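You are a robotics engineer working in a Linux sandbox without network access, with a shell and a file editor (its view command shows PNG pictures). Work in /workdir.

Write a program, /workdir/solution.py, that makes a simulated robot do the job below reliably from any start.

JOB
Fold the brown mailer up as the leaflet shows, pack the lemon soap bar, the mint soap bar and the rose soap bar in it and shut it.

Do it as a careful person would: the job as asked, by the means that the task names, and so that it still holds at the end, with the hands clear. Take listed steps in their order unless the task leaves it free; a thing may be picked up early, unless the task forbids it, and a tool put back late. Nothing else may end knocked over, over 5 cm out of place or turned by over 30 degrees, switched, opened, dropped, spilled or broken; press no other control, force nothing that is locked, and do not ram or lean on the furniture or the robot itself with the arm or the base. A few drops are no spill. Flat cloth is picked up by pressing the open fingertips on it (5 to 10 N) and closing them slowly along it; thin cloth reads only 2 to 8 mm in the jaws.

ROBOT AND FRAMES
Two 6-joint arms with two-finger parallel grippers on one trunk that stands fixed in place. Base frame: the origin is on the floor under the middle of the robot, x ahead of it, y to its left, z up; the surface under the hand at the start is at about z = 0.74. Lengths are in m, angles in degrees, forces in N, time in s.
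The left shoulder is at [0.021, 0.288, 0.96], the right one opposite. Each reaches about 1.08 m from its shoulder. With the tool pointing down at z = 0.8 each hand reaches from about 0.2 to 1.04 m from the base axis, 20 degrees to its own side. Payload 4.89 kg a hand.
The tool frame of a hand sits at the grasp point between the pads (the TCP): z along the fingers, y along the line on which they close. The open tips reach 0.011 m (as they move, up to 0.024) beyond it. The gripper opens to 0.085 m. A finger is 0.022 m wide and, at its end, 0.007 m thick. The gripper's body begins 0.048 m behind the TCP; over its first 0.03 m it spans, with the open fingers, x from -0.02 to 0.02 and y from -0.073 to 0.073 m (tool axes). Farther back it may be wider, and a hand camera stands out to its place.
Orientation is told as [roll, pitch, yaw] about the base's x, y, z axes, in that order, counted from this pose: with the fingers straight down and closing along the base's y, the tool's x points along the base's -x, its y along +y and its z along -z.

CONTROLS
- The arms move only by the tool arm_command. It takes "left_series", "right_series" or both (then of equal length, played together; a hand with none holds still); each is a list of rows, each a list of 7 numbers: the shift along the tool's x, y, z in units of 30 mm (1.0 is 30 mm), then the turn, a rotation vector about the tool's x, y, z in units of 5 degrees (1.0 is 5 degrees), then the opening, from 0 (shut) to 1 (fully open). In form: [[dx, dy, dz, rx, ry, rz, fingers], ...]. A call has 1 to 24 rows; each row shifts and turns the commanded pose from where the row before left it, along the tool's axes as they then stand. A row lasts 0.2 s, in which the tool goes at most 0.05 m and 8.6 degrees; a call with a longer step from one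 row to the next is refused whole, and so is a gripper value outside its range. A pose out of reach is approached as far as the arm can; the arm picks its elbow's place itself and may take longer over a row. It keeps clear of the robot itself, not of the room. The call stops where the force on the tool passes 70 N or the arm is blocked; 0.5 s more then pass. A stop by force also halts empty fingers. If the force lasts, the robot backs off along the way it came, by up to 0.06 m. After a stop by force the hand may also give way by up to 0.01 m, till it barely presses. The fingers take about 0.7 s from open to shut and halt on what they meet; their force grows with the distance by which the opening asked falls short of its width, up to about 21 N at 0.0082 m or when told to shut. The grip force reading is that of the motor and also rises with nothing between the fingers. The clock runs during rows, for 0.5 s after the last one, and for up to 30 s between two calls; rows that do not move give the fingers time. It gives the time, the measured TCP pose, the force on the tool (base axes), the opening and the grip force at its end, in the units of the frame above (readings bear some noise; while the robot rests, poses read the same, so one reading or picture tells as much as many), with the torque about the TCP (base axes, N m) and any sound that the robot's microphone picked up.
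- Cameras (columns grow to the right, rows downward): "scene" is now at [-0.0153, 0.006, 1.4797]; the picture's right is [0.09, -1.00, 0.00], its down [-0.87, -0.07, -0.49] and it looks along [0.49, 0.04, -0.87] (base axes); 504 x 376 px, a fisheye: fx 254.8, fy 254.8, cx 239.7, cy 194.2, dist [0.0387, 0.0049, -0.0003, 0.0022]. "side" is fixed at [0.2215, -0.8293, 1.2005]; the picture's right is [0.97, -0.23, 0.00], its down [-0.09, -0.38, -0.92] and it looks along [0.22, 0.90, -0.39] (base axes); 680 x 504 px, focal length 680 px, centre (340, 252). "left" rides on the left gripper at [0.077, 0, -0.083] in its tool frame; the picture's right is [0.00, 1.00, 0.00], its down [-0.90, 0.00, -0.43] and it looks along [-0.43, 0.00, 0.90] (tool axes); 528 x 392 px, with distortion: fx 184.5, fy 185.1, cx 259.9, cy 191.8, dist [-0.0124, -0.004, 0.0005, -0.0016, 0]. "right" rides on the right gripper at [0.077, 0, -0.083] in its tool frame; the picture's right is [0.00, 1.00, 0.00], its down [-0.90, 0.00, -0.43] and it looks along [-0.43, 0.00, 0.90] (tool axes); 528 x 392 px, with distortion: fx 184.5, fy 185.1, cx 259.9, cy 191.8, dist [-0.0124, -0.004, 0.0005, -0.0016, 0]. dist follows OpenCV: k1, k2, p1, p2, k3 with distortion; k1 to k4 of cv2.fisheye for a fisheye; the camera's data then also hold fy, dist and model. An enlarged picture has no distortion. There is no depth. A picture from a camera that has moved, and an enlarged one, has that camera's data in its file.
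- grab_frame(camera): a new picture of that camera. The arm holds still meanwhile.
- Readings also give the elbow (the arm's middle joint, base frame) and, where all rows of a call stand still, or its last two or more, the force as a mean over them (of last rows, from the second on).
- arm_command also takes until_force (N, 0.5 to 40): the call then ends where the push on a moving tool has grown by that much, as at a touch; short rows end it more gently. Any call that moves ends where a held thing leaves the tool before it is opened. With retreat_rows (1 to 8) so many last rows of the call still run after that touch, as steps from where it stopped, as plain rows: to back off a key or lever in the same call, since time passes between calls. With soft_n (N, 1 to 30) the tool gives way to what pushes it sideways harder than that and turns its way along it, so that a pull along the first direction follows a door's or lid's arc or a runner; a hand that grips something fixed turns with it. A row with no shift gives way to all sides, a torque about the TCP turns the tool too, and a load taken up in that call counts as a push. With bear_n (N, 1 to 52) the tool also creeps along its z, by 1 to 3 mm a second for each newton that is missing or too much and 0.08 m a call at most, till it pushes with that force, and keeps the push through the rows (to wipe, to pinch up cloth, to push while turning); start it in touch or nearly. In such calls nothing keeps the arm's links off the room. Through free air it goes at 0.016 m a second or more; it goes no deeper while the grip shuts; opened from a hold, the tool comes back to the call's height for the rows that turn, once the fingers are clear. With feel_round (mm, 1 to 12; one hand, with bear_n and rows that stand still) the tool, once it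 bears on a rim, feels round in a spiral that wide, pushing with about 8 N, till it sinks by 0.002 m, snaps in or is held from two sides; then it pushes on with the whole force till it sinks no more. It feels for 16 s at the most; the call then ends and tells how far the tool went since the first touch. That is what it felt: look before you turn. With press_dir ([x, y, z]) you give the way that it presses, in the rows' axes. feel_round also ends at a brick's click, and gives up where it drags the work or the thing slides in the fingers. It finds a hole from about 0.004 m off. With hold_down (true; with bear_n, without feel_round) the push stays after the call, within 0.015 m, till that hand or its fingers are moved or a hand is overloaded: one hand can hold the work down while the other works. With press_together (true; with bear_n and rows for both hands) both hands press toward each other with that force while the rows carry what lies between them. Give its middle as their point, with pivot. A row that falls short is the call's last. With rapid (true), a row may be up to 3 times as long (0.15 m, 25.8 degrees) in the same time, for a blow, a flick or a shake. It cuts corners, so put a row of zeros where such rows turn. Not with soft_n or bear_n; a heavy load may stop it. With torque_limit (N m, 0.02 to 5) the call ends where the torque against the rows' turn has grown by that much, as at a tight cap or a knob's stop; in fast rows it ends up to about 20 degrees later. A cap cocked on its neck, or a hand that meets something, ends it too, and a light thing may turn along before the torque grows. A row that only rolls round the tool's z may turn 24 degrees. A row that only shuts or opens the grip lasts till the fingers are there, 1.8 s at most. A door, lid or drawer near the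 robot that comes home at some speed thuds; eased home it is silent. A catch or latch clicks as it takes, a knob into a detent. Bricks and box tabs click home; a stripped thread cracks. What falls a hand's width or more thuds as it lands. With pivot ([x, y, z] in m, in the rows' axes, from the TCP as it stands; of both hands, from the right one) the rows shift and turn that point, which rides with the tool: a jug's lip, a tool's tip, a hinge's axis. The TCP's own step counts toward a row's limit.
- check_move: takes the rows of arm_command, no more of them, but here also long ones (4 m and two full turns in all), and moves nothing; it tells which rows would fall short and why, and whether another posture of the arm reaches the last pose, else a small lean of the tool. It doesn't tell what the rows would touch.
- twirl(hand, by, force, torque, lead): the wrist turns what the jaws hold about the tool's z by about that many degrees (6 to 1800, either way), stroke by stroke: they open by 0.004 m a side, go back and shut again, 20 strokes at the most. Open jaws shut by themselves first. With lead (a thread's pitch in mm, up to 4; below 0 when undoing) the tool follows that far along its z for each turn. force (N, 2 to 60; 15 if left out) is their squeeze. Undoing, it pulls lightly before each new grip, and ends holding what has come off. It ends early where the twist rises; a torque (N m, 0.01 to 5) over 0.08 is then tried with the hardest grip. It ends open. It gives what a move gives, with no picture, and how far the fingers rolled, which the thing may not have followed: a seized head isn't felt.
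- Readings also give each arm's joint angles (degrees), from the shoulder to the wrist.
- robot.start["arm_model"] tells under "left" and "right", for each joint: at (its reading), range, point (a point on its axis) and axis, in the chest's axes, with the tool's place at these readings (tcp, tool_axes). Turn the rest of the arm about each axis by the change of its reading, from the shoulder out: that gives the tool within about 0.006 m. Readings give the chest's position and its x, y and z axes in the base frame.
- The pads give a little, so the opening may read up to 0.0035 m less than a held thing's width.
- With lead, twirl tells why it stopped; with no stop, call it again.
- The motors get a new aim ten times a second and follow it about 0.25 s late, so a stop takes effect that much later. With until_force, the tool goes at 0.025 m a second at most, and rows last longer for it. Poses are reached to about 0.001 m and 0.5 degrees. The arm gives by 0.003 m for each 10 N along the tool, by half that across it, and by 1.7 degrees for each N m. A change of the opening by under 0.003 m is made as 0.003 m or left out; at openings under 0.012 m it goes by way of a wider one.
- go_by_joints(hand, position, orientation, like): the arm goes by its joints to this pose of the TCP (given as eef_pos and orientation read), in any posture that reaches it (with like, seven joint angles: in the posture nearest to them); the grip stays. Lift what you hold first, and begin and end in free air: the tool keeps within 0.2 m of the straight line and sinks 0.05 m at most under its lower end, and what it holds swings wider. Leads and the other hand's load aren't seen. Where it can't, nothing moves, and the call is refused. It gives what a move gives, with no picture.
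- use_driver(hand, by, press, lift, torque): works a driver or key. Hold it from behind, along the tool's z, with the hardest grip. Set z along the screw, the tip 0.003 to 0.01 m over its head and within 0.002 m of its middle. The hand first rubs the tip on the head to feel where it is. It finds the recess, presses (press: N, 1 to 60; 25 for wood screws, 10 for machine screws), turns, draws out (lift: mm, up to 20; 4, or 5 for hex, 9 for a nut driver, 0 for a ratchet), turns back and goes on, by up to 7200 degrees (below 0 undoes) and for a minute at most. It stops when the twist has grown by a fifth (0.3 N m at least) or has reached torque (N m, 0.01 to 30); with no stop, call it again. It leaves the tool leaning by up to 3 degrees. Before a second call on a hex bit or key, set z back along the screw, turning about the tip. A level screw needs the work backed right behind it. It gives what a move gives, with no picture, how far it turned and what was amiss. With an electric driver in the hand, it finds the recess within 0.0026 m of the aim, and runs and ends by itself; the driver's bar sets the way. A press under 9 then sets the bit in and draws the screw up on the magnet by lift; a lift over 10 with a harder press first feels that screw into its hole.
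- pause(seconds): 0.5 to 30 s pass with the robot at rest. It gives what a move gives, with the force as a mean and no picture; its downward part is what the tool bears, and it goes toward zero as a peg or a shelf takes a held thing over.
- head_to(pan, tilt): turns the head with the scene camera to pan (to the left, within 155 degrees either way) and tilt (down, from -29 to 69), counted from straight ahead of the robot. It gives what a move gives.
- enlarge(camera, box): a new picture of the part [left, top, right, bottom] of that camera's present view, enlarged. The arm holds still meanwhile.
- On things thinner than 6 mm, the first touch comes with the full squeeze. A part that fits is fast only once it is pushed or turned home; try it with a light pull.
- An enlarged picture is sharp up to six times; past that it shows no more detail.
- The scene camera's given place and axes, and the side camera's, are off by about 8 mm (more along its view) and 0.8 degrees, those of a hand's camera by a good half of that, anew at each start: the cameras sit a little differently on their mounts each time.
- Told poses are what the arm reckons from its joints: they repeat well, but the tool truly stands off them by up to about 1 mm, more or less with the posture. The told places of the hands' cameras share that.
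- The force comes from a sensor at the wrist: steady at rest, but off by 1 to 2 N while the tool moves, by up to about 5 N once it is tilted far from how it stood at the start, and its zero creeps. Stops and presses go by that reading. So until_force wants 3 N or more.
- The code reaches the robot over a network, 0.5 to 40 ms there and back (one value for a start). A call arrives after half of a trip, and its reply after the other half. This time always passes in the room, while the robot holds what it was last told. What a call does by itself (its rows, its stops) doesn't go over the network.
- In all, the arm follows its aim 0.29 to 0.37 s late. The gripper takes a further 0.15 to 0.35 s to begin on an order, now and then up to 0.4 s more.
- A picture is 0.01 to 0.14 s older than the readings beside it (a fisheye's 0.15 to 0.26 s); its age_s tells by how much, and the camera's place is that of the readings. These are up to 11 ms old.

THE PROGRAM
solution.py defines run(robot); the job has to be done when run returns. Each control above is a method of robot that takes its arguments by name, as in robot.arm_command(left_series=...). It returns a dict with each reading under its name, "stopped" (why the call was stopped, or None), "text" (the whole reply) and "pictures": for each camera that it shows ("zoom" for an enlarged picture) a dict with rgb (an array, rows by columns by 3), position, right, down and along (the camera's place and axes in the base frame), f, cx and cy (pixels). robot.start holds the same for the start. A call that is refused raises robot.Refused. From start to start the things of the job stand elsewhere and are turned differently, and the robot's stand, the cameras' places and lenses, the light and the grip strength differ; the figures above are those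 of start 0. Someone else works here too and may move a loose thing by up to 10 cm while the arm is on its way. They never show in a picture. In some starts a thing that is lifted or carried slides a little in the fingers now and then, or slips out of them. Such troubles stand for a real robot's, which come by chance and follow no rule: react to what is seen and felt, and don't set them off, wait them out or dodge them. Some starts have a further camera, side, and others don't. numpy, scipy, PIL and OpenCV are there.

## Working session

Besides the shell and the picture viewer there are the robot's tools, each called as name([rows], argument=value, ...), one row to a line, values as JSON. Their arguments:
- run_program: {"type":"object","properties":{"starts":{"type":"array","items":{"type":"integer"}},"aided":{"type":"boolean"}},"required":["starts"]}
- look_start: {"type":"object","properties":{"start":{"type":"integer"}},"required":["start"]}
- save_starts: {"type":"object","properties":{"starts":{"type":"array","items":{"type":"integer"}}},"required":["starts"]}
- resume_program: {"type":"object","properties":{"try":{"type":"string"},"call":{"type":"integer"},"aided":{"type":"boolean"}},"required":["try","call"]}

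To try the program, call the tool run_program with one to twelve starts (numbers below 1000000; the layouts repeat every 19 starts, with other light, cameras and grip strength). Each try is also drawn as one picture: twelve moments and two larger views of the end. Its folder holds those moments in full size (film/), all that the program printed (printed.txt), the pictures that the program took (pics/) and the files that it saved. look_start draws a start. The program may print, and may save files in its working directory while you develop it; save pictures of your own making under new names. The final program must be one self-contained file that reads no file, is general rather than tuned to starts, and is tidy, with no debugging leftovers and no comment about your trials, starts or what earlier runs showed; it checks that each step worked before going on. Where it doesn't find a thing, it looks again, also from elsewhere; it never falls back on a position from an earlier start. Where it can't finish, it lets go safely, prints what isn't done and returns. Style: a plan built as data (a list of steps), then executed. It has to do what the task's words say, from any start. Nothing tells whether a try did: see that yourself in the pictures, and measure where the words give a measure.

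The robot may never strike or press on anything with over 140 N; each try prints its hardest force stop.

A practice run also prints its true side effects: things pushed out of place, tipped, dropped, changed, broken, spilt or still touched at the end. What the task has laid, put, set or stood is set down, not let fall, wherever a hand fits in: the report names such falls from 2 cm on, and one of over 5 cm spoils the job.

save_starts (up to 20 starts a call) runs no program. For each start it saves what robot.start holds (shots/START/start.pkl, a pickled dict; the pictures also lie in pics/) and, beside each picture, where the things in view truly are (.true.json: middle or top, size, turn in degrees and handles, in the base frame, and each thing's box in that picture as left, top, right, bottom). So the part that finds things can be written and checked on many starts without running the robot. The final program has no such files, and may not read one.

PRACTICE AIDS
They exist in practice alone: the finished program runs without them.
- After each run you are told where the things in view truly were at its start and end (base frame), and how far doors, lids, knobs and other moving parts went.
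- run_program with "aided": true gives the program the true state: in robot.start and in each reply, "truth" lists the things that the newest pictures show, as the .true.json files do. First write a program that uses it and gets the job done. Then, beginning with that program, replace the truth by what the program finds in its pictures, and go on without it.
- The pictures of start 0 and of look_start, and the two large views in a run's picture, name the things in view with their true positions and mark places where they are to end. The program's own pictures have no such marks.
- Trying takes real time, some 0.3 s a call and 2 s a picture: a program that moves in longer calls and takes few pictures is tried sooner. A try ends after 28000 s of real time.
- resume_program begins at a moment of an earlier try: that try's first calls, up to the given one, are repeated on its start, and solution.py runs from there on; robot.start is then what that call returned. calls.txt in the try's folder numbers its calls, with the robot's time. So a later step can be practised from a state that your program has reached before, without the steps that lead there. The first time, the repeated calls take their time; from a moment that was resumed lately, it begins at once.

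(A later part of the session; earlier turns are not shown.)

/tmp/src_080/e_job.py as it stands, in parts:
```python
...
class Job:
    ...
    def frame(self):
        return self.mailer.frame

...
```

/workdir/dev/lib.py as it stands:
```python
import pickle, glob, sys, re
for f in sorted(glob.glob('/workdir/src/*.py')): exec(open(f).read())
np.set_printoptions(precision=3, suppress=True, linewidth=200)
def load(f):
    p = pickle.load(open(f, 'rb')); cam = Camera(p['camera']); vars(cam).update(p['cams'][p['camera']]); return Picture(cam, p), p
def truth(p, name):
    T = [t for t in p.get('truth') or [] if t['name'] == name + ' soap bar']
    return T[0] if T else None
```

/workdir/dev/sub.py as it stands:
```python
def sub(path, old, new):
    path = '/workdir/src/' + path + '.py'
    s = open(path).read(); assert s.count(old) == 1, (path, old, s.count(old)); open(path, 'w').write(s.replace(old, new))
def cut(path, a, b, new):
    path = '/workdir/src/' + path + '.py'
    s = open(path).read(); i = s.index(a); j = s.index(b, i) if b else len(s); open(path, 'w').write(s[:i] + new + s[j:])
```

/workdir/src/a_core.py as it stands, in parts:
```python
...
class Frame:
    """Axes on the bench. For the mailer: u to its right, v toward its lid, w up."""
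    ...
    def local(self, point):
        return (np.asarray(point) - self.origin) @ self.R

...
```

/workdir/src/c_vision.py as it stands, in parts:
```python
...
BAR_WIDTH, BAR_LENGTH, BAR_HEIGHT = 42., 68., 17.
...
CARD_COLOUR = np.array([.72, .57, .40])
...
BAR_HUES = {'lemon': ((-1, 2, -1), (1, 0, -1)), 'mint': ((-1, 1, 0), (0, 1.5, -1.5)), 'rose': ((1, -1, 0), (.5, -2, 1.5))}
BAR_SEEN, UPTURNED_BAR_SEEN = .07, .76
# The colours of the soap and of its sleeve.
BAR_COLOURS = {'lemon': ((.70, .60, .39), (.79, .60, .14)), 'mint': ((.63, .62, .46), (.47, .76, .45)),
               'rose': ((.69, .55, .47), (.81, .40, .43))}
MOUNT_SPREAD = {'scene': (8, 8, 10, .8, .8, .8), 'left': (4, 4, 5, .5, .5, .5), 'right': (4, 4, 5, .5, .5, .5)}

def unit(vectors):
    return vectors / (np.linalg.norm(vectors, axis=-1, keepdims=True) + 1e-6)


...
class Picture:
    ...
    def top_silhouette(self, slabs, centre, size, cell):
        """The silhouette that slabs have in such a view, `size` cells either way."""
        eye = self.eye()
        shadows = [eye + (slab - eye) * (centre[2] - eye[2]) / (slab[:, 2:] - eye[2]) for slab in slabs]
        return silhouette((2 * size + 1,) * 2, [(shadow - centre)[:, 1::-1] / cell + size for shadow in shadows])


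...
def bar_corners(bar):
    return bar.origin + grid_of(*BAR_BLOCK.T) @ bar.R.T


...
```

```bash
cd /workdir && cat /tmp/x_drop.py; cat /tmp/und2.py; ls runs/083_start98 | head -50; cut -c1-200 runs/083_start98/printed.txt | head -80
```

```text
DROPS = {'lemon': 102, 'mint': 84, 'rose': 112}
def before(job):
    for (name, u), step in zip(DROPS.items(), build_plan()[12:15]):
        G['step'] = step.name; log('== drop', name, u)
        carry = take_bar(job, name, partial(routes_to_mailer, job), [PACKING_GRASP])
        side = carry.side; u *= side
        job.arms.move({side: [in_mailer(job, u, 86, 34)]}, carrying=True)
        job.arms.move({side: [in_mailer(job, u, 86, 56)] * 4})
        recover(job)
        log('landed', [(t['centre'], t.get('tilt')) for t in G['rep']['truth'] if t['name'] == name + ' soap bar'])
        if not carry_out(job, step): log('!! FAILED'); return
exec(open('/workdir/dev/lib.py').read())
from PIL import Image
rows = []
for a in sys.argv[1:]:
    f, name = a.split(':')
    pic, p = load(glob.glob('runs/' + f.replace('/', '*/v') + '.pkl')[0]); t = truth(p, name); c = np.array(t['centre']) * 1000 if t else Frame(*p['mailer'][:4]).point(-130, 0, 8)
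    view, grid = pic.top_view(c, 100, .8)
    v = cv2.GaussianBlur(view, (0, 0), 1.1) * CARD_COLOUR / pic.camera.card; colours = unit(v)
    protos = [CARD_COLOUR, pic.camera.bench * CARD_COLOUR / pic.camera.card] + [c for n in BAR_COLOURS for c in BAR_COLOURS[n]]
    k = np.argmax(colours @ unit(np.array(protos)).T, -1)
    pal = np.array([(120, 80, 40), (0, 60, 0), (255, 255, 150), (255, 200, 0), (170, 255, 200), (0, 220, 0), (255, 190, 200), (255, 0, 120)])
    print(a, colours[125, 125], view[125, 125])
    rows.append(np.vstack([np.clip(view * 1.2, 0, 255), pal[k]]))
Image.fromarray(np.uint8(np.hstack(rows))).save('/tmp/m.png')
calls.txt
film
film.png
log.txt
pics
printed.txt
solution.py
v227.pkl
v230.pkl
v242.pkl
v243.pkl
v244.pkl
v246.pkl
v247.pkl
v250.pkl
v254.pkl
v257.pkl
v258.pkl
v261.pkl
v265.pkl
v268.pkl
v269.pkl
v272.pkl
v276.pkl
v279.pkl
v280.pkl
v283.pkl
v287.pkl
v292.pkl
v293.pkl
v294.pkl
v296.pkl
v297.pkl
v300.pkl
v304.pkl
v307.pkl
v308.pkl
v311.pkl
v315.pkl
v318.pkl
v319.pkl
v322.pkl
v326.pkl
v329.pkl
v330.pkl
v333.pkl
v337.pkl
v342.pkl
v343.pkl
v344.pkl
Trouble while trying to pack the lemon soap bar: the lemon bar is not where it was seen
Trouble while trying to pack the lemon soap bar: the lemon bar is not where it was seen
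Trouble while trying to pack the lemon soap bar: the lemon bar is not where it was seen
Trouble while trying to pack the lemon soap bar: the lemon bar is not where it was seen
Trouble while trying to pack the lemon soap bar: the lemon bar is not where it was seen
Trouble while trying to pack the lemon soap bar: the lemon bar is not where it was seen
Trouble while trying to pack the lemon soap bar: the lemon bar is not where it was seen
Trouble while trying to pack the lemon soap bar: the lemon bar is not where it was seen
```

```bash
cd /workdir && cut -c1-220 runs/083_start98/log.txt | head -70; cat src/f_t_bars.py
```

```text
== drop lemon 102
  carry -1 (42.0, -10) yaw -21 [[-165, 240, 36, -21], [-220, 240, 36, -84], [-220, -25, 36, -84], [-165, -15, 86, -84]] tight 0 0.0s
 228 l -153.9,234.6,79.0 F -0,-0,0 w59.2 | BW=89 LWT=92 M-0.1,-1.5/0.2 RIW=86 ROW=90 RWT=93 lemo(-166,238,8/63) mint(276,96,8/-2) rose(201,271,8/63)
  bar 230 lemon 0.17 at [-165.2  240.4   63.9] err [ 2.  -0.2  1. ]
  carry -1 (42.0, -10) yaw -21 [[-165, 240, 36, -21], [-220, 240, 36, -84], [-220, -25, 36, -84], [-165, -15, 86, -84]] tight 0 0.0s
 231 l -159.0,237.6,52.8 F -0,-0,-0 w59.2 | 
 232 l -166.0,240.2,8.2 F -0,-0,0 w59.2 | 
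 233 l -165.6,240.7,8.7 F -0,-0,-1 w42.0 | lemo(-164,240,12/64)
 234 l -165.6,-15.3,87.3 F -0,-0,-2 w42.0 | FW=91 LFE=90 LIW=88 LOW=90 lemo(-166,-17,90/-0)
 235 l -103.4,3.2,87.2 F -0,-0,-2 w42.0 | lemo(-103,2,90/-0)
 236 l -103.3,3.8,86.5 F -0,-0,-0 w55.9 | lemo(-136,1,8/-2/t180)
 238 l -190.6,4.3,259.9 F -0,-0,-1 w76.0 | RBE=89
  fit 242 share 0.88 at [447.  -95.8 -84.9] err [-0.7 -1.  -0.1] l1 tf-2 rlw0 llw0 0.1s
  bar 244 mint 0.32 at [273.8  96.9  -5.1] err [ 1.   1.2 -3. ]
  bar 244 rose 0.27 at [198.8 268.3  63.9] err [-3.   1.2  1. ]
landed [([0.436, 0.041, 0.748], 180)]
  bar 247 mint 0.31 at [273.8  96.9  -5.1] err [ 1.   1.2 -3. ]
  bar 247 rose 0.27 at [199.  270.3  63.9] err [-1.   1.2  1. ]
  carry -1 (42.0, -35) yaw -213 [[-114, 46, 36, -213], [-180, 46, 36, -213], [-180, -24, 36, -213], [-195, -24, 36, -213], [-195, -24, 25, -213]] tight 14824 1.1s
 252 l -148.1,73.1,66.9 F 0,1,-2 w59.7 | 
  bar 254 lemon 0.02 at [-136.3   -1.6  -89.1] err [ -2.8  -1.2 -87. ]
  bar 258 mint 0.31 at [273.8  96.9  -5.1] err [ 1.   1.2 -3. ]
  bar 258 rose 0.27 at [198.8 268.3  63.9] err [-3.   1.2  1. ]
  carry -1 (42.0, -35) yaw -210 [[-115, 48, 36, -210], [-220, 48, 36, -164], [-220, -24, 36, -164], [-195, -24, 36, -164], [-195, -24, 25, -164]] tight 13627 1.1s
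 263 l -150.1,72.7,66.6 F 0,2,-2 w59.7 | 
  bar 265 lemon 0.01 at [-140.3  -11.8   81.9] err [-13.3   1.9  84. ]
  bar 269 mint 0.32 at [273.8  96.9  -5.1] err [ 1.   1.2 -3. ]
  bar 269 rose 0.26 at [198.8 268.3  63.9] err [-3.   1.2  1. ]
  carry -1 (42.0, -35) yaw -207 [[-115, 48, 36, -207], [-220, 48, 36, -164], [-220, -24, 36, -164], [-195, -24, 36, -164], [-195, -24, 25, -164]] tight 13761 1.2s
 274 l -151.6,70.6,66.6 F -0,1,-1 w59.2 | 
  bar 276 lemon 0.01 at [-137.5   -2.   -83.1] err [ -3.4   0.  -81. ]
  bar 280 mint 0.31 at [273.8  96.9  -5.1] err [ 1.   1.2 -3. ]
  bar 280 rose 0.27 at [198.8 268.3  63.9] err [-3.   1.2  1. ]
  carry -1 (42.0, -35) yaw -213 [[-114, 46, 36, -213], [-180, 46, 36, -213], [-180, -24, 36, -213], [-195, -24, 36, -213], [-195, -24, 25, -213]] tight 15087 1.0s
 285 l -147.4,72.9,66.5 F -0,1,-2 w59.2 | 
  bar 287 lemon 0.01 at [-138.     0.5  -86.1] err [ -0.9   0.7 -84. ]
!! Trouble while trying to pack the lemon soap bar: the lemon bar is not where it was seen
  fit 292 share 0.86 at [446.9 -95.7 -84.9] err [-0.6 -0.9 -0.1] l1 tf-2 rlw0 llw0 0.1s
  bar 294 mint 0.31 at [273.7  97.3  -5.1] err [ 1.   1.3 -3. ]
  bar 294 rose 0.26 at [198.6 268.6  63.9] err [-3.   1.3  1. ]
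  bar 297 mint 0.31 at [273.7  97.3  -5.1] err [ 1.   1.3 -3. ]
  bar 297 rose 0.27 at [198.6 268.6  63.9] err [-3.   1.3  1. ]
  carry -1 (42.0, -35) yaw -204 [[-115, 48, 36, -204], [-220, 48, 36, -164], [-220, -25, 36, -164], [-194, -25, 36, -164], [-194, -25, 25, -164]] tight 14215 1.0s
 302 l -151.6,68.0,66.7 F -0,1,-1 w59.2 | 
  bar 304 lemon 0.01 at [-138.8   -2.1  -80.1] err [ -3.5   1.4 -78. ]
  bar 308 mint 0.31 at [273.7  97.3  -5.1] err [ 1.   1.3 -3. ]
  bar 308 rose 0.27 at [198.6 268.6  63.9] err [-3.   1.3  1. ]
  carry -1 (42.0, -35) yaw -207 [[-115, 47, 36, -207], [-220, 47, 36, -164], [-220, -25, 36, -164], [-194, -25, 36, -164], [-194, -25, 25, -164]] tight 14298 1.1s
 313 l -150.8,70.3,66.1 F -0,1,-1 w59.7 | 
  bar 315 lemon 0.02 at [-34.7  48.5 -14.1] err [ 56.1 -97.8 -12. ]
  bar 319 mint 0.31 at [273.7  97.3  -5.1] err [ 1.   1.3 -3. ]
  bar 319 rose 0.27 at [198.6 268.6  63.9] err [-3.   1.3  1. ]
  carry -1 (42.0, -35) yaw -207 [[-115, 48, 36, -207], [-219, 48, 36, -164], [-220, -25, 36, -164], [-194, -25, 36, -164], [-194, -25, 25, -164]] tight 13782 1.1s
 324 l -150.6,70.4,65.8 F -0,1,-1 w59.7 | 
  bar 326 lemon 0.01 at [-138.9  -12.7   81.9] err [-14.    0.5  84. ]
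  bar 330 mint 0.32 at [273.7  97.3  -5.1] err [ 1.   1.3 -3. ]
  bar 330 rose 0.27 at [198.6 268.6  63.9] err [-3.   1.3  1. ]
  carry -1 (42.0, -35) yaw -207 [[-115, 48, 36, -207], [-220, 48, 36, -164], [-220, -25, 36, -164], [-194, -25, 36, -164], [-194, -25, 25, -164]] tight 13994 1.1s
 335 l -150.4,70.1,66.1 F -0,1,-2 w59.2 | 
  bar 337 lemon 0.02 at [-139.8  -13.8   84.9] err [-15.3   1.3  87. ]
!! Trouble while trying to pack the lemon soap bar: the lemon bar is not where it was seen
  fit 342 share 0.89 at [446.8 -95.9 -84.9] err [-0.8 -0.8 -0.1] l1 tf-2 rlw0 llw0 0.1s
  bar 344 mint 0.31 at [273.8  97.   -2.1] err [1.  1.1 0. ]
  bar 344 rose 0.28 at [199.1 270.4  63.9] err [-1.   1.1  1. ]
  bar 347 mint 0.31 at [273.8  97.   -2.1] err [1.  1.1 0. ]
  bar 347 rose 0.28 at [199.1 270.4  63.9] err [-1.   1.1  1. ]
  carry -1 (42.0, -35) yaw -204 [[-115, 47, 36, -204], [-220, 47, 36, -164], [-220, -25, 36, -164], [-195, -25, 36, -164], [-195, -25, 25, -164]] tight 14172 1.0s
 352 l -152.3,67.5,66.8 F 0,2,-1 w59.2 | 
  bar 354 lemon 0.01 at [-139.4  -13.5   81.9] err [-15.1   0.8  84. ]
  bar 358 mint 0.31 at [273.8  97.   -5.1] err [ 1.   1.1 -3. ]


# ---------------------------------------------------------------- handling the bars

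GRIP_HEIGHT, SAFE_HEIGHT = 8, 260
SQUEEZED, LOOSE, OPEN = -8, 5, 17
ARM_BASES = {side: np.array([60., -420 * side]) for side in HAND}
WRIST_LENGTH, LEAST_REACH = 262, 295
LOOKOUTS = [(140, -30, 160), (0, 160, SAFE_HEIGHT), (190, 160, SAFE_HEIGHT), (240, -10, SAFE_HEIGHT), (20, -30, 160)]

# What the jaws span and how the hand leans. Only the packing grasp fits into the mailer with its lid standing.
Grasp = namedtuple('Grasp', 'span lean')
PACKING_GRASP = Grasp(BAR_WIDTH, -10)
OTHER_GRASPS = [Grasp(span, lean) for span in (BAR_WIDTH, BAR_LENGTH) for lean in (-35, 0, 35)]

# `start` is the frame of the grasp on the bench, `stops` are the frames and heights that the bar then passes.
Carry = namedtuple('Carry', 'side grasp start stops')

# The hand and the bar in it as balls: x, y, height over the fingertips, radius, and how far y follows the opening.
HAND_BALLS = np.array([(x, y * sign, height, radius, follows * sign) for sign in (-1, 1) for x, y, height, radius, follows in (
    (-27, 14, 5, 10, 0), (27, 14, 5, 10, 0), (0, 3, 12, 11, .5), (0, 12, 50, 17, .5), (0, 43, 90, 20, .1))]
                      + [(0, 0, 120, 42, 0), (0, 0, 190, 45, 0), (76, 0, 122, 34, 0), (-34, 0, 122, 30, 0)], float)


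def shortfall(distances, wanted):
    """The squares of what the distances lack, summed over the last axis."""
    return (np.maximum(0, wanted - distances) ** 2).sum(-1)


def block_distance(points, R, shift, corners):
    local = (points - shift) @ R
    return np.linalg.norm(np.maximum(0, np.maximum(corners.min(0) - local, local - corners.max(0))), axis=-1)


def grip_pose(grasp, frame, w=GRIP_HEIGHT, gap=SQUEEZED):
    return frame.pose(0, 0, w, min(grasp.span + gap, 85), lean_v=grasp.lean)


def approach(grasp, frame):
    """High over a bar, hovering over it, and with the open jaws round it."""
    around = grip_pose(grasp, frame, gap=OPEN)
    return [at_height(backed(around, 72), frame.origin[2] + SAFE_HEIGHT), backed(around, 72), around]


def way_of(carry):
    return [grip_pose(carry.grasp, frame, w) for frame, w in carry.stops]


def tightness(job, carry):
    """How close the hand comes to the mailer, the other bars, the clutter and its own arm's base."""
    way = approach(carry.grasp, carry.start) + way_of(carry)
    poses = track_along(way[0], way[1:], 20)
    x, y, height, radii, follows = HAND_BALLS.T
    balls = np.array([pose.tip + np.c_[x, y + follows * pose.width, -height] @ pose.R.T for pose in poses])
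    blocks = [(*job.mailer.placings[name], RIMS[name][0]) for name in PANELS] + [(bar.R, bar.origin, BAR_BLOCK) for bar in job.bars.values()]
    gaps = np.min([block_distance(balls, *block) for block in blocks], axis=0) - radii
    low = np.where(balls[..., 2] - radii < job.frame.origin[2] + 100, .3, .03)
    wrists = np.array([backed(pose, WRIST_LENGTH).tip[:2] for pose in poses])
    return (shortfall(gaps, 16).sum() + 30 * shortfall(gaps.min(0), 1)
            + (low * np.maximum(0, 8 + radii - job.clutter.distance(balls)) ** 2).sum()
            + shortfall(np.linalg.norm(wrists - ARM_BASES[carry.side], axis=1), LEAST_REACH))


def best_carry(job, bar, routes, grasps):
    """Of all ways to take a bar, and all `routes` from there, the one with the most room and the least height."""
    side, best = 1 if job.frame.local(bar.origin)[0] > 0 else -1, (np.inf, None)
    for grasp in grasps:
        for yaw in (bar.yaw + 90 * (grasp.span == BAR_LENGTH)) % 180 - np.array([0, 180, 360]):
            start = Frame(*bar.origin[:2], job.frame.origin[2], yaw)
            for stops in routes(side, grasp, start) if abs(yaw + 90) < 160 else []:
                carry = Carry(side, grasp, start, stops)
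                cost = 1500 * (grasp != PACKING_GRASP) + 3 * stops[0][1] + .5 * abs(yaw + 90) + .2 * sum(
                    np.linalg.norm(a.origin - b.origin) + abs(a.yaw - b.yaw) for (a, _), (b, _) in zip(stops, stops[1:]))
                if cost < best[0]:
                    best = min(best, (cost + tightness(job, carry), carry), key=lambda plan: plan[0])
    return best[1]


def bar_in(job, picture, name, centre, distance):
    strength, bar = search_bar(picture, name, centre, distance, 1. if distance < 130 else 2.)
    return bar if strength > BAR_SEEN else search_upturned_bar(picture, name, job.frame)


def find_bar(job, name):
    """Look for a bar with the scene camera, and then from the hands, all over the bench."""
    job.park()
    see_bars(job)
    for (u, v, w), side in product(LOOKOUTS, HAND):
        if name not in job.bars:
            bar = bar_in(job, job.view_from(side, (u, v, w)), name, job.frame.point(side * u, v + 30, BAR_HEIGHT), 200)
            job.bars.update({name: bar} if bar else {})
    if name not in job.bars:
        raise Trouble(f'the {name} bar is not in sight')


def hover_over(job, name, routes, grasps):
    """Bring a hand over a bar, following it if it has been moved; returns the plan for carrying it."""
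    for _ in range(4):
        if name not in job.bars:
            find_bar(job, name)
        believed = job.bars.pop(name)
        first = best_carry(job, believed, routes, grasps)
        high, hovering, _ = approach(first.grasp, first.start)
        job.arms.move({first.side: [at_height(job.arms.aim[first.side], high.tip[2]), high, hovering]})
        bar = bar_in(job, job.grab(HAND[first.side]), name, believed.origin, 110)
        if bar and np.linalg.norm(bar.origin - believed.origin) < 15:
            carry = best_carry(job, bar, routes, [first.grasp])
            if carry.side == first.side and abs(carry.start.yaw - first.start.yaw) < 20:
                return carry
        job.bars.update({name: bar} if bar else {})
        job.arms.move({first.side: [high, at_height(PARKED[first.side], high.tip[2])]})
    raise Trouble(f'the {name} bar is not where it was seen')


def take_bar(job, name, routes, grasps=(PACKING_GRASP, *OTHER_GRASPS)):
    """Grip a bar and carry it along the best of the routes."""
    carry = hover_over(job, name, routes, grasps)
    side, around = carry.side, grip_pose(carry.grasp, carry.start, gap=OPEN)
    job.arms.move({side: [backed(around, 45)]})
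    if job.arms.move({side: [around]}, guard=6):
        raise Trouble(f'the fingers do not get round the {name} bar')
    job.arms.move({side: [grip_pose(carry.grasp, carry.start, gap=gap) for gap in (10, 2) + (SQUEEZED,) * 4]})
    if abs(job.arms.measured(side).width - carry.grasp.span) > 4:
        raise Trouble(f'the {name} bar is not between the fingers')
    job.arms.move({side: way_of(carry)}, carrying=True)
    return carry


def set_down(job, name, carry):
    """Lay the bar in the hand on the bench at the end of its route."""
    side, grasp, (frame, _) = carry.side, carry.grasp, carry.stops[-1]
    job.arms.move({side: [grip_pose(grasp, frame, 25)]}, carrying=True)
    job.arms.move({side: [grip_pose(grasp, frame, GRIP_HEIGHT - 2)]}, step=3, guard=5, carrying=True)
    high, hovering, around = approach(grasp, frame)
    job.arms.move({side: [job.arms.aim[side]._replace(width=around.width)] * 4 + [hovering, high]})
    job.bars[name] = Frame(*frame.point(0, 0, BAR_HEIGHT), frame.yaw + 90 * (grasp.span == BAR_LENGTH))
```

```bash
cd /workdir && cat src/c_vision.py | sed -n 175,330p; cat src/h_pack.py
```

```text
def gauge(pictures, mailer, name):
    """How far one crease is seen to be bent, up to the angle that it is believed to have, which wins a tie."""
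    believed = mailer.angles[name]
    angles = np.arange(believed, -6, -6)
    support = np.array([sum(picture.support(mailer.folded({name: angle})) for picture in pictures) for angle in angles])
    return angles[np.argmax(support - 2 * abs(angles - believed))]


def search_mailer(picture, mailer, distance, turn, cell=4.):
    """Roughly find the mailer's brown silhouette within a distance and a turn of where it is believed to be."""
    origin, size, results = mailer.frame.origin, 80, []
    view, grid = picture.top_view(origin, distance + size * cell, cell)
    brown = np.float32(np.clip(12 * (view[..., 0] - view[..., 1]) / (view[..., 0] + view[..., 1] + 10), -1, 1))
    for yaw in mailer.frame.yaw + np.arange(-turn, turn + 1, 3.):
        inside = picture.top_silhouette(mailer.moved(Frame(*origin, yaw)).slabs, origin, size, cell)
        band = cv2.dilate(inside, np.ones((13, 13))) - inside
        template = np.float32(inside / inside.sum() - band / band.sum()) / 2
        _, score, _, (column, row) = cv2.minMaxLoc(cv2.matchTemplate(brown, template, cv2.TM_CCORR))
        results.append((score, yaw, row + size, column + size))
    score, yaw, row, column = max(results)
    return mailer.moved(Frame(*grid[row, column], yaw)) if score > .35 else None


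def bar_corners(bar):
    return bar.origin + grid_of(*BAR_BLOCK.T) @ bar.R.T


def search_upturned_bar(picture, name, frame, cell=1.5):
    """Find a bar that has tumbled off a side wall, in or beside the mailer, by colour and shape: its underside has no label."""
    middle, size = frame.point(0, 0, BAR_HEIGHT / 2), 200
    view, grid = picture.top_view(middle, size * cell, cell)
    view, bench = (colours * CARD_COLOUR / picture.camera.card for colours in (cv2.blur(view, (2, 2)), picture.camera.bench))
    others = [colour for other in BAR_COLOURS.keys() - {name} for colour in BAR_COLOURS[other]]
    nearest = np.argmax(view @ unit(np.array([*BAR_COLOURS[name], bench, CARD_COLOUR, *others])).T, axis=-1)
    brightness = view.mean(2)
    coloured = np.uint8((nearest == 0) & (brightness > 1.1 * np.percentile(brightness[brightness > 0], 25)) | (nearest == 1))
    count, labels = cv2.connectedComponents(cv2.morphologyEx(cv2.medianBlur(coloured, 5), cv2.MORPH_OPEN, np.ones((7, 7))))
    best = UPTURNED_BAR_SEEN, None
    for patch in (labels == label for label in range(1, count)):
        u, v, _ = frame.local(grid[patch].mean(0))
        likely = abs(u) < 240 and abs(v) < 80 and .6 < patch.sum() * cell ** 2 / (BAR_WIDTH * BAR_LENGTH) < 3
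        for yaw in range(-180, 0, 3) if likely else ():
            bar = Frame(*frame.point(u, v, BAR_HEIGHT), yaw)
            shape = picture.top_silhouette([bar_corners(bar)], middle, size, cell) > 0
            best = max(best, ((shape & patch).sum() / (shape | patch).sum(), bar), key=lambda found: found[0])
    return best[1]


def search_bar(picture, name, centre, distance, cell):
    """Find the top of a soap bar: two coloured bands with a white label between them and pale ends beyond.

    Returns how clearly the bands stand out, and a frame whose u runs across the bar.
    """
    size = round(42 / cell)
    view, grid = picture.top_view(centre, distance + size * cell, cell)
    view = view * CARD_COLOUR / picture.camera.card
    hue = np.float32(np.clip((view @ np.transpose(BAR_HUES[name])).min(2) / (view.mean(2) + 10), 0, .6))
    steps = (np.arange(6 * size + 3) - 3 * size - 1) * cell / 3
    x, y = np.meshgrid(steps, steps, indexing='ij')

    def mean_over(patch):
        patch = cv2.resize(np.float32(patch), (2 * size + 1,) * 2, interpolation=cv2.INTER_AREA)
        return cv2.matchTemplate(hue, patch / patch.sum(), cv2.TM_CCORR)

    results = []
    for yaw in np.arange(-180, 0, 3.):
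        c, s = cos_sin(yaw)
        u, v = c * x + s * y, c * y - s * x
        sleeve, label = (abs(u) < 21) & (abs(v) < 21), (abs(u) < 18) & (abs(v) < 13)
        bands = np.min([mean_over(sleeve & (v * end > 13) & (u * side > 0)) for side in HAND for end in HAND], axis=0)
        contrast = bands - np.maximum(mean_over(label), mean_over((abs(u) < 18) & (abs(abs(v) - 28) < 5)))
        likeness = mean_over(sleeve & ~label) - mean_over(label | ~sleeve & (abs(u) < 27) & (abs(v) < 28))
        _, best, _, (column, row) = cv2.minMaxLoc(likeness + 5 * np.minimum(contrast, 1.3 * BAR_SEEN))
        results.append((best, contrast[row, column], yaw, row + size, column + size))
    _, contrast, yaw, row, column = max(results)
    return contrast, Frame(*grid[row, column], yaw)


# ---------------------------------------------------------------- packing

OVER_WALLS = 86


def routes_to_mailer(job, side, grasp, start):
    """Ways round the standing lid to the mailer's side."""
    def at(u, v, yaw):
        return Frame(*job.frame.point(side * u, v), yaw)

    u, v, _ = job.frame.local(start.origin)
    square = place_of(job.frame)[2]
    for lane, w, yaw in grid_of([abs(u), 180, 220, 260], [36, OVER_WALLS, SAFE_HEIGHT], [start.yaw, square, square - 80, square + 80]):
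        if max(abs(yaw - start.yaw), abs(yaw - square)) < 140:
            stops = [(start, w), (at(lane, v, yaw), w), (at(np.clip(lane, 180, 260), min(v, -25), yaw), w)]
            if grasp == PACKING_GRASP:
                yield stops + [(at(165, -15, square), max(w, OVER_WALLS))]
            else:
                yield stops + [(at(195, -25, yaw), w), (at(195, -25, yaw), 25)]


def in_mailer(job, u, w, width):
    return job.frame.pose(u, 4, w, width, lean_v=PACKING_GRASP.lean)


def lies_inside(job, bar):
    return (abs(job.frame.local(bar.origin)[:2]) < (85, 50)).all()


def push_across(job, side, slot, start):
    """Push a bar from u = start to an outer place, which the open hand is too wide to reach."""
    behind_bar = np.clip(start * slot - 36, -40, 0)
    job.arms.move({side: [in_mailer(job, behind_bar * slot, 40, 0)] * 3
                   + [in_mailer(job, u * slot, 12.5, 0) for u in (*np.arange(behind_bar, 17, 8), 19, 22)]
                   + [in_mailer(job, 16 * slot, w, 0) for w in (14, 40)]})


def lay_in(job, name, slot):
    """Fetch a bar and set it down in the mailer; returns the side of the hand that did it."""
    routes, inside = partial(routes_to_mailer, job), partial(in_mailer, job)
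    carry = take_bar(job, name, routes)
    if carry.grasp != PACKING_GRASP:
        set_down(job, name, carry)
        carry = take_bar(job, name, routes, [PACKING_GRASP])

    side, u, squeezed, loose = carry.side, 26 * slot, BAR_WIDTH + SQUEEZED, BAR_WIDTH + LOOSE
    job.look()
    job.arms.move({side: [inside(u, OVER_WALLS, squeezed)]}, carrying=True)
    job.arms.move({side: [inside(u, 8.5 if slot else 14, squeezed)]}, guard=5, carrying=True)
    w = job.frame.local(job.arms.measured(side).tip)[2]
    # There is room under the lid for a bar that has to lie on another one.
    if w > 2 * BAR_HEIGHT:
        beside = Frame(*job.frame.point(195 * side, -25), job.frame.yaw)
        job.arms.move({side: [inside(u, 100, squeezed), grip_pose(PACKING_GRASP, beside, 100)]}, carrying=True)
        set_down(job, name, carry._replace(stops=[(beside, 100)]))
        raise Trouble(f'the {name} bar does not go down into the mailer')
    job.arms.move({side: [inside(u, w, loose)] * 4 + [inside(u, w + 25, loose)]})
    job.arms.move({side: [inside(10 * slot, w + 26, 25)]})
    if slot and w < BAR_HEIGHT:
        push_across(job, side, slot, u)
    return side


def pack_bar(job, name, slot):
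    """Lay a bar in the left (-1), middle (0) or right (1) third of the mailer, unless it has slipped in already."""
    if name not in job.bars:
        find_bar(job, name)
    if lies_inside(job, job.bars[name]):
        side, u = slot or 1, job.frame.local(job.bars[name].origin)[0]
        if 0 < u * slot < 48:
            job.arms.move({side: [in_mailer(job, 0, 110, 0)]})
            push_across(job, side, slot, u)
    else:
        side = lay_in(job, name, slot)
    job.arms.move({side: [in_mailer(job, 10 * side, 110, 30)]})
    bar = bar_in(job, job.grab(HAND[side]), name, job.frame.point(0, 0, CARD + BAR_HEIGHT), 80)
    job.go(side, [(200, -30, 200, 0)])
    if not bar or not lies_inside(job, bar):
        raise Trouble(f'the {name} bar is not seen in the mailer')
```

```bash
cd /workdir && cat dev/lib.py | head -40; python3 /tmp/und2.py 083/246:lemon 083/247:lemon 083/250:lemon 083/254:lemon; cat /tmp/und.py; sed -n 240,256p runs/083_start98/calls.txt | cut -c1-150
```

```text
import pickle, glob, sys, re
for f in sorted(glob.glob('/workdir/src/*.py')): exec(open(f).read())
np.set_printoptions(precision=3, suppress=True, linewidth=200)
def load(f):
    p = pickle.load(open(f, 'rb')); cam = Camera(p['camera']); vars(cam).update(p['cams'][p['camera']]); return Picture(cam, p), p
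def truth(p, name):
    T = [t for t in p.get('truth') or [] if t['name'] == name + ' soap bar']
    return T[0] if T else None
083/246:lemon [0. 0. 0.] [0. 0. 0.]
083/247:lemon [0.683 0.606 0.408] [203.422 185.766 127.578]
083/250:lemon [0.778 0.541 0.32 ] [73.656 53.719 35.   ]
083/254:lemon [0.672 0.604 0.429] [223.286 218.969 167.724]
src = ''.join(open(f).read() for f in sorted(__import__('glob').glob('/workdir/src/*.py')))
exec(open('/workdir/dev/lib.py').read())
i = src.index('def search_upturned_bar'); exec(src[i:src.index('def search_bar(')].replace('return best[1]', 'return best').replace('UPTURNED_BAR_SEEN', '.4'))
pos, neg, n = [], [], 0
for f in sorted(sum([glob.glob(a + '/v*.pkl') for a in sys.argv[1:]], [])):
    pic, p = load(f)
    if '082' in f and int(f[-7:-4]) > 330: continue
    if pic.camera.card is None or p['camera'] == 'scene' or not (p['tag'].startswith(('pack', 'make')) or p['tag'] == ''): continue
    z = 757.; e = pic.position; a = pic.axes[2]; c = e + a * (z - e[2]) / a[2]
    if np.linalg.norm(c - e) > 420: continue
    for name in BAR_HUES:
        t = truth(p, name); s, F = search_upturned_bar(pic, name, Frame(*p['mailer'][:4])); n += 1
        d = np.linalg.norm(F.origin[:2] - np.array(t['centre'][:2]) * 1000) if t and F else 999
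        if t and t.get('tilt', 0) > 20:
            if abs(np.array(t['centre'][:2]) * 1000 - c[:2]).max() < 150: pos.append('%s %s t%d %.2f d%.1f y%s' % (f[5:8] + f[-9:-4], name, t['tilt'], s, d, F and round((F.yaw - t['yaw'] + 90) % 180 - 90)))
        elif F and d > 15:
            o = [m for m in BAR_HUES if truth(p, m) and np.linalg.norm(F.origin[:2] - np.array(truth(p, m)['centre'][:2]) * 1000) < 15]
            neg.append((round(float(s), 2), name, f[5:], Frame(*p['mailer'][:4]).local(F.origin)[:2].round(), o))
neg.sort(key=lambda x: -x[0])
print(n); print(*pos, sep=' | '); print(sum(x[0] > .76 for x in neg), 'false'); print(*neg[:8], sep='\n')
240 507.1 s arm_command
241 509.3 s arm_command
242 509.3 s enlarge
243 509.4 s enlarge
244 509.4 s enlarge
245 512.6 s arm_command
246 512.6 s enlarge
247 512.6 s enlarge
248 516.4 s arm_command
249 517.4 s pause
250 517.4 s grab_frame
251 518.6 s arm_command
252 525.3 s arm_command
253 526.3 s pause
254 526.3 s grab_frame
255 531.8 s arm_command
256 532.8 s arm_command
```

View /tmp/m.png

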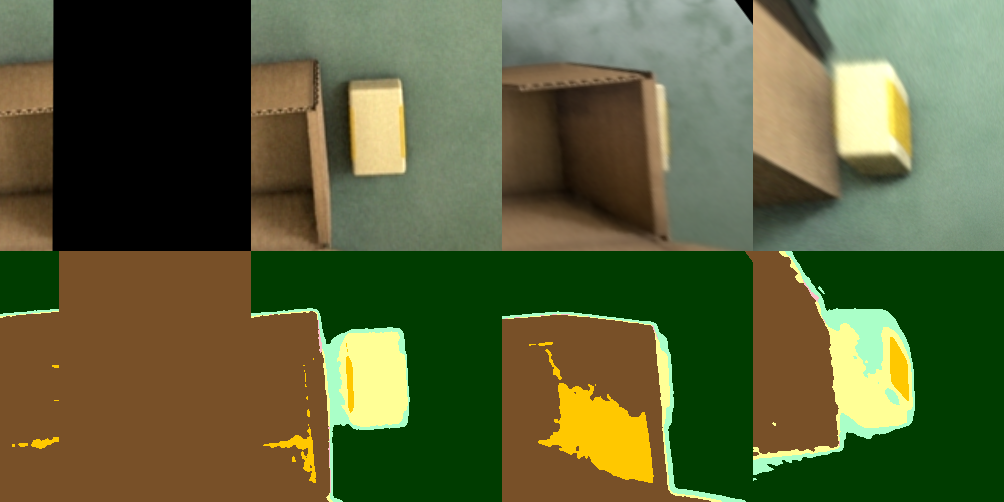

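```bash
cd /workdir && cat > /tmp/p.py <<'EOF'
exec(open('/workdir/dev/sub.py').read())
sub('c_vision', '''    others = [colour for other in BAR_COLOURS.keys() - {name} for colour in BAR_COLOURS[other]]
    nearest = np.argmax(view @ unit(np.array([*BAR_COLOURS[name], bench, CARD_COLOUR, *others])).T, axis=-1)
    brightness = view.mean(2)
    coloured = np.uint8((nearest == 0) & (brightness > 1.1 * np.percentile(brightness[brightness > 0], 25)) | (nearest == 1))
''', '''    nearest = np.argmax(view @ unit(np.array([SLEEVE_COLOURS[name], *SOAP_COLOURS, bench, CARD_COLOUR, *SLEEVE_COLOURS.values()])).T, axis=-1)
    brightness = view.mean(2) / np.percentile(view.mean(2)[view.any(2)], 25)
    coloured = np.uint8((nearest <= len(SOAP_COLOURS)) & (brightness > np.where(nearest == 0, .8, 1.2)))
''')
sub('c_vision', '''# The colours of the soap and of its sleeve.
BAR_COLOURS = {'lemon': ((.70, .60, .39), (.79, .60, .14)), 'mint': ((.63, .62, .46), (.47, .76, .45)),
               'rose': ((.69, .55, .47), (.81, .40, .43))}
''', '''SOAP_COLOURS = [(.70, .60, .39), (.63, .62, .46), (.69, .55, .47)]
SLEEVE_COLOURS = {'lemon': (.79, .60, .14), 'mint': (.47, .76, .45), 'rose': (.81, .40, .43)}
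''')
EOF
cat dev/sub.py; python3 /tmp/p.py; ls -d runs/07[6-9]* runs/08[1-3]* | tr '\n' ' '; time python3 /tmp/und.py runs/079_* runs/08[1-3]_* | cut -c1-2500
```

```text
def sub(path, old, new):
    path = '/workdir/src/' + path + '.py'
    s = open(path).read(); assert s.count(old) == 1, (path, old, s.count(old)); open(path, 'w').write(s.replace(old, new))
def cut(path, a, b, new):
    path = '/workdir/src/' + path + '.py'
    s = open(path).read(); i = s.index(a); j = s.index(b, i) if b else len(s); open(path, 'w').write(s[:i] + new + s[j:])
runs/076_start92 runs/077_start92 runs/078_start100 runs/078_start108 runs/078_start110 runs/078_start113 runs/078_start81 runs/078_start96 runs/078_start97 runs/078_start98 runs/079_start101 runs/079_start102 runs/079_start103 runs/079_start108 runs/079_start113 runs/079_start97 runs/081_start98 runs/082_start98 runs/083_start98 279
081/v238 lemon t180 0.92 d5.5 y0 | 081/v251 mint t180 0.89 d8.3 y-2 | 081/v264 mint t180 0.86 d9.0 y1 | 081/v264 rose t180 0.87 d4.0 y0 | 082/v254 lemon t180 0.91 d3.5 y1 | 082/v278 lemon t180 0.95 d1.5 y-2 | 082/v282 lemon t180 0.89 d4.5 y-5 | 082/v293 lemon t180 0.90 d3.5 y1 | 082/v297 lemon t180 0.88 d3.6 y-2 | 082/v308 lemon t180 0.91 d3.1 y1 | 082/v312 lemon t180 0.89 d4.5 y-5 | 082/v323 lemon t180 0.91 d3.3 y1 | 082/v327 lemon t180 0.88 d4.4 y-5 | 083/v254 lemon t180 0.82 d11.4 y3 | 083/v265 lemon t180 0.82 d9.8 y6 | 083/v276 lemon t180 0.82 d9.2 y6 | 083/v287 lemon t180 0.81 d11.1 y6 | 083/v304 lemon t180 0.83 d9.0 y3 | 083/v315 lemon t180 0.82 d9.4 y3 | 083/v326 lemon t180 0.82 d9.5 y3 | 083/v337 lemon t180 0.81 d9.8 y6 | 083/v354 lemon t180 0.83 d8.8 y6 | 083/v365 lemon t180 0.82 d9.3 y3 | 083/v376 lemon t180 0.82 d9.9 y3 | 083/v387 lemon t180 0.82 d10.1 y3 | 083/v404 lemon t180 0.81 d10.5 y3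 | 083/v415 lemon t180 0.81 d9.6 y3 | 083/v426 lemon t180 0.82 d9.6 y3 | 083/v437 lemon t180 0.81 d10.1 y3 | 083/v454 lemon t180 0.81 d9.1 y3 | 083/v465 lemon t180 0.82 d9.5 y3 | 083/v476 lemon t180 0.82 d10.2 y3 | 083/v487 lemon t180 0.82 d10.1 y0 | 083/v504 lemon t180 0.81 d11.3 y3 | 083/v515 lemon t180 0.82 d10.1 y3 | 083/v526 lemon t180 0.81 d10.3 y3 | 083/v537 lemon t180 0.81 d9.3 y6 | 083/v554 lemon t180 0.82 d9.8 y3 | 083/v565 lemon t180 0.81 d11.2 y0 | 083/v576 lemon t180 0.81 d11.4 y3 | 083/v587 lemon t180 0.81 d9.6 y3 | 083/v604 lemon t180 0.82 d9.4 y3 | 083/v615 lemon t180 0.81 d11.0 y3 | 083/v626 lemon t180 0.81 d10.9 y3 | 083/v637 lemon t180 0.82 d9.5 y3
14 false
(0.95, 'mint', '082_start98/v278.pkl', array([-132.,    0.]), ['lemon'])
(0.95, 'rose', '082_start98/v278.pkl', array([-132.,    0.]), ['lemon'])
(0.93, 'mint', '082_start98/v254.pkl', array([-133.,    2.]), ['lemon'])
(0.93, 'rose', '082_start98/v254.pkl', array([-133.,    2.]), ['lemon'])
(0.93, 'mint', '082_start98/v293.pkl', array([-133.,    2.]), ['lemon'])
(0.93, 'rose', '082_start98/v293.pkl', array([-133.,    2.]), ['lemon'])
(0.93, 'mint', '082_start98/v308.pkl', array([-134.,    2.]), ['lemon'])
(0.93, 'rose', '082_start98/v308.pkl', array([-134.,    2.]), ['lemon'])
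real	0m9.181s
user	0m7.986s
sys	0m1.336s
```

```bash
cd /workdir && cat > /tmp/p.py <<'EOF'
exec(open('/workdir/dev/sub.py').read())
cut('c_vision', "        u, v, _ = frame.local(grid[patch].mean(0))\n", "    return best[1]\n", '''        centre = grid[patch].mean(0)
        if (abs(frame.local(centre)[:2]) > (240, 80)).any() or not .6 < patch.sum() * cell ** 2 / (BAR_WIDTH * BAR_LENGTH) < 3:
            continue
        for yaw in range(-180, 0, 3):
            bar = Frame(*centre[:2], frame.origin[2] + BAR_HEIGHT, yaw)
            for _ in range(2):
                shape = picture.top_silhouette([bar_corners(bar)], middle, size, cell) > 0
                bar = Frame(*(bar.origin + centre - grid[shape].mean(0)), yaw)
            best = max(best, ((shape & patch).sum() / (shape | patch).sum(), bar), key=lambda found: found[0])
''')
EOF
python3 /tmp/p.py; sed -i 's/            neg.append((round/            if not (o and truth(p, o[0]).get("tilt", 0) > 20): neg.append((round/' /tmp/und.py;  time python3 /tmp/und.py runs/078_* runs/079_* runs/08[1-3]_* | cut -c1-900
```

```text
441
081/v238 lemon t180 0.95 d3.9 y0 | 081/v251 mint t180 0.91 d6.6 y1 | 081/v264 mint t180 0.86 d7.3 y4 | 081/v264 rose t180 0.90 d2.7 y-3 | 082/v254 lemon t180 0.91 d2.6 y1 | 082/v278 lemon t180 0.95 d1.4 y-2 | 082/v282 lemon t180 0.97 d0.7 y-2 | 082/v293 lemon t180 0.91 d2.5 y1 | 082/v297 lemon t180 0.96 d0.7 y-2 | 082/v308 lemon t180 0.92 d2.4 y1 | 082/v312 lemon t180 0.96 d0.6 y-2 | 082/v323 lemon t180 0.91 d2.5 y1 | 082/v327 lemon t180 0.96 d0.6 y-2 | 083/v254 lemon t180 0.87 d6.7 y3 | 083/v265 lemon t180 0.87 d5.2 y0 | 083/v276 lemon t180 0.88 d4.7 y0 | 083/v287 lemon t180 0.86 d6.3 y3 | 083/v304 lemon t180 0.89 d4.5 y3 | 083/v315 lemon t180 0.88 d4.7 y3 | 083/v326 lemon t180 0.89 d4.9 y3 |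 083/v337 lemon t180 0.87 d5.2 y3 | 083/v354 lemon t180 0.89 d4.2 y0 | 083/v365 lemon t180 0.88 d4.7 y3 | 083/v376 lemon t180 0.88 d5.2 y3 | 083/v387 lemon t180 0.87 d5.4 y3 | 083/v404 lemon t180 0.
0 false
(0.51, 'lemon', '078_start96/v243.pkl', array([-204.,   36.]), [])
(0.5, 'lemon', '078_start98/v264.pkl', array([104.,  81.]), [])
(0.5, 'mint', '078_start98/v264.pkl', array([104.,  81.]), [])
(0.5, 'rose', '078_start98/v264.pkl', array([104.,  81.]), [])
(0.48, 'mint', '078_start108/v314.pkl', array([126.,  22.]), [])
(0.48, 'rose', '078_start108/v314.pkl', array([126.,  22.]), [])
(0.46, 'mint', '078_start113/v343.pkl', array([-75.,   3.]), [])
(0.46, 'rose', '078_start113/v343.pkl', array([-75.,   3.]), [])
real	0m17.172s
user	0m15.519s
sys	0m2.285s
```

```bash
cd /workdir && sed -i 's/BAR_SEEN, UPTURNED_BAR_SEEN = .07, .76/BAR_SEEN, UPTURNED_BAR_SEEN = .07, .72/' src/c_vision.py && dev/build resume=runs/078_start98/s12.pkl extra=/tmp/x_drop.py last=12 && wc -l solution.py
```

```text
resume at call 225
1615 solution.py
```

resume_program(try="078_start98", call=225, aided=true)

```text
start 98: the program ran to its end; ended at 724 s after 156 calls; force stops 0; side effects: none; picture: runs/084_start98/film.png
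truly, at the start (base frame, m): brown mailer middle [0.451, -0.13, 0.741], turned -90.0 degrees; lemon soap bar middle [0.67, 0.091, 0.748], turned -22.0 degrees; brown mailer inside top [0.455, -0.13, 0.743], turned -90.0 degrees; mint soap bar middle [0.567, -0.361, 0.748], turned -87.0 degrees; rose soap bar middle [0.735, -0.271, 0.748], turned 158.0 degrees; filter housing middle [0.575, -0.453, 0.789], turned -90.0 degrees; filter housing middle [0.485, -0.453, 0.789], turned -90.0 degrees; carbon cartridge middle [0.5, -0.535, 0.783], turned -90.0 degrees; mineral cartridge middle [0.58, -0.535, 0.783], turned -90.0 degrees; filter housing middle [0.665, -0.453, 0.789], turned -90.0 degrees; silt cartridge middle [0.66, -0.535, 0.783], turned -90.0 degrees; red ringed valve middle [0.55, 0.28, 0.774], turned -90.0 degrees; blue button middle [0.62, 0.28, 0.747], turned -90.0 degrees; brown mailer left lid wing middle [0.614, -0.024, 0.741], turned to 0.0 degrees (shut 90.0, open 0.0); brown mailer right inner wall middle [0.452, -0.324, 0.741], turned to -0.0 degrees (shut 90.0, open 0.0); brown mailer left back ear middle [0.532, -0.017, 0.741], turned to 0.0 degrees (shut 90.0, open 0.0)
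truly, at the end (base frame, m): brown mailer middle [0.446, -0.095, 0.741], turned -85.0 degrees; lemon soap bar middle [0.445, -0.043, 0.751], turned 91.0 degrees; brown mailer inside top [0.45, -0.095, 0.743], turned -85.0 degrees; mint soap bar middle [0.567, -0.361, 0.748], turned -87.0 degrees; rose soap bar middle [0.735, -0.271, 0.748], turned 158.0 degrees; brown mailer right lid wing middle [0.508, -0.195, 0.854], turned to 0.2 degrees (shut 90.0, open 0.0); brown mailer right wall top middle [0.454, -0.185, 0.804], turned to 93.1 degrees (shut 90.0, open 0.0); valve collar middle [0.455, 0.385, 0.754], turned -90.0 degrees; filter housing middle [0.485, -0.453, 0.789], turned -90.0 degrees; spout ring middle [0.467, 0.305, 0.746], turned -90.0 degrees; brown mailer right outer wall middle [0.454, -0.189, 0.773], turned to 89.6 degrees (shut 90.0, open 0.0); brown mailer right inner wall middle [0.454, -0.182, 0.773], turned to 86.2 degrees (shut 90.0, open 0.0); brown mailer tuck flap middle [0.499, -0.091, 0.932], turned to -1.4 degrees (shut 90.0, open 0.0); blue ringed valve middle [0.55, 0.338, 0.774], turned -90.0 degrees; brown mailer right back ear middle [0.483, -0.183, 0.772], turned to 89.4 degrees (shut 90.0, open 0.0); red ringed valve middle [0.55, 0.28, 0.774], turned -90.0 degrees
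truly, parts that move: brown mailer left lid wing turns from 90 (shut) to 0 (open) degrees: 0 at the start, 0 to 0.5 on the way, 0.5 at the end; brown mailer right inner wall turns from 90 (shut) to 0 (open) degrees: -0 at the start, -0 to 86.2 on the way, 86.2 at the end; brown mailer left back ear turns from 90 (shut) to 0 (open) degrees: 0 at the start, 0 to 0 on the way, 0 at the end; brown mailer right lid wing turns from 90 (shut) to 0 (open) degrees: 0.2 at the start, 0.2 to 0.2 on the way, 0.2 at the end; brown mailer right wall top turns from 90 (shut) to 0 (open) degrees: 93.1 at the start, 93.1 to 93.1 on the way, 93.1 at the end; brown mailer right outer wall turns from 90 (shut) to 0 (open) degrees: 89.6 at the start, 89.6 to 89.6 on the way, 89.6 at the end; brown mailer tuck flap turns from 90 (shut) to 0 (open) degrees: -1.4 at the start, -1.4 to -1.4 on the way, -1.4 at the end; brown mailer right back ear turns from 90 (shut) to 0 (open) degrees: 89.4 at the start, 89.4 to 89.4 on the way, 89.4 at the end
Trouble while trying to pack the lemon soap bar: the lemon bar is not seen in the mailer
Trouble while trying to pack the lemon soap bar: the lemon bar is not seen in the mailer
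Trouble while trying to pack the lemon soap bar: the lemon bar is not seen in the mailer
Trouble while trying to pack the lemon soap bar: the lemon bar is not seen in the mailer
Trouble while trying to pack the lemon soap bar: the lemon bar is not seen in the mailer
Trouble while trying to pack the lemon soap bar: the lemon bar is not seen in the mailer
Trouble while trying to pack the lemon soap bar: the lemon bar is not seen in the mailer
Trouble while trying to pack the lemon soap bar: the lemon bar is not seen in the mailer
```

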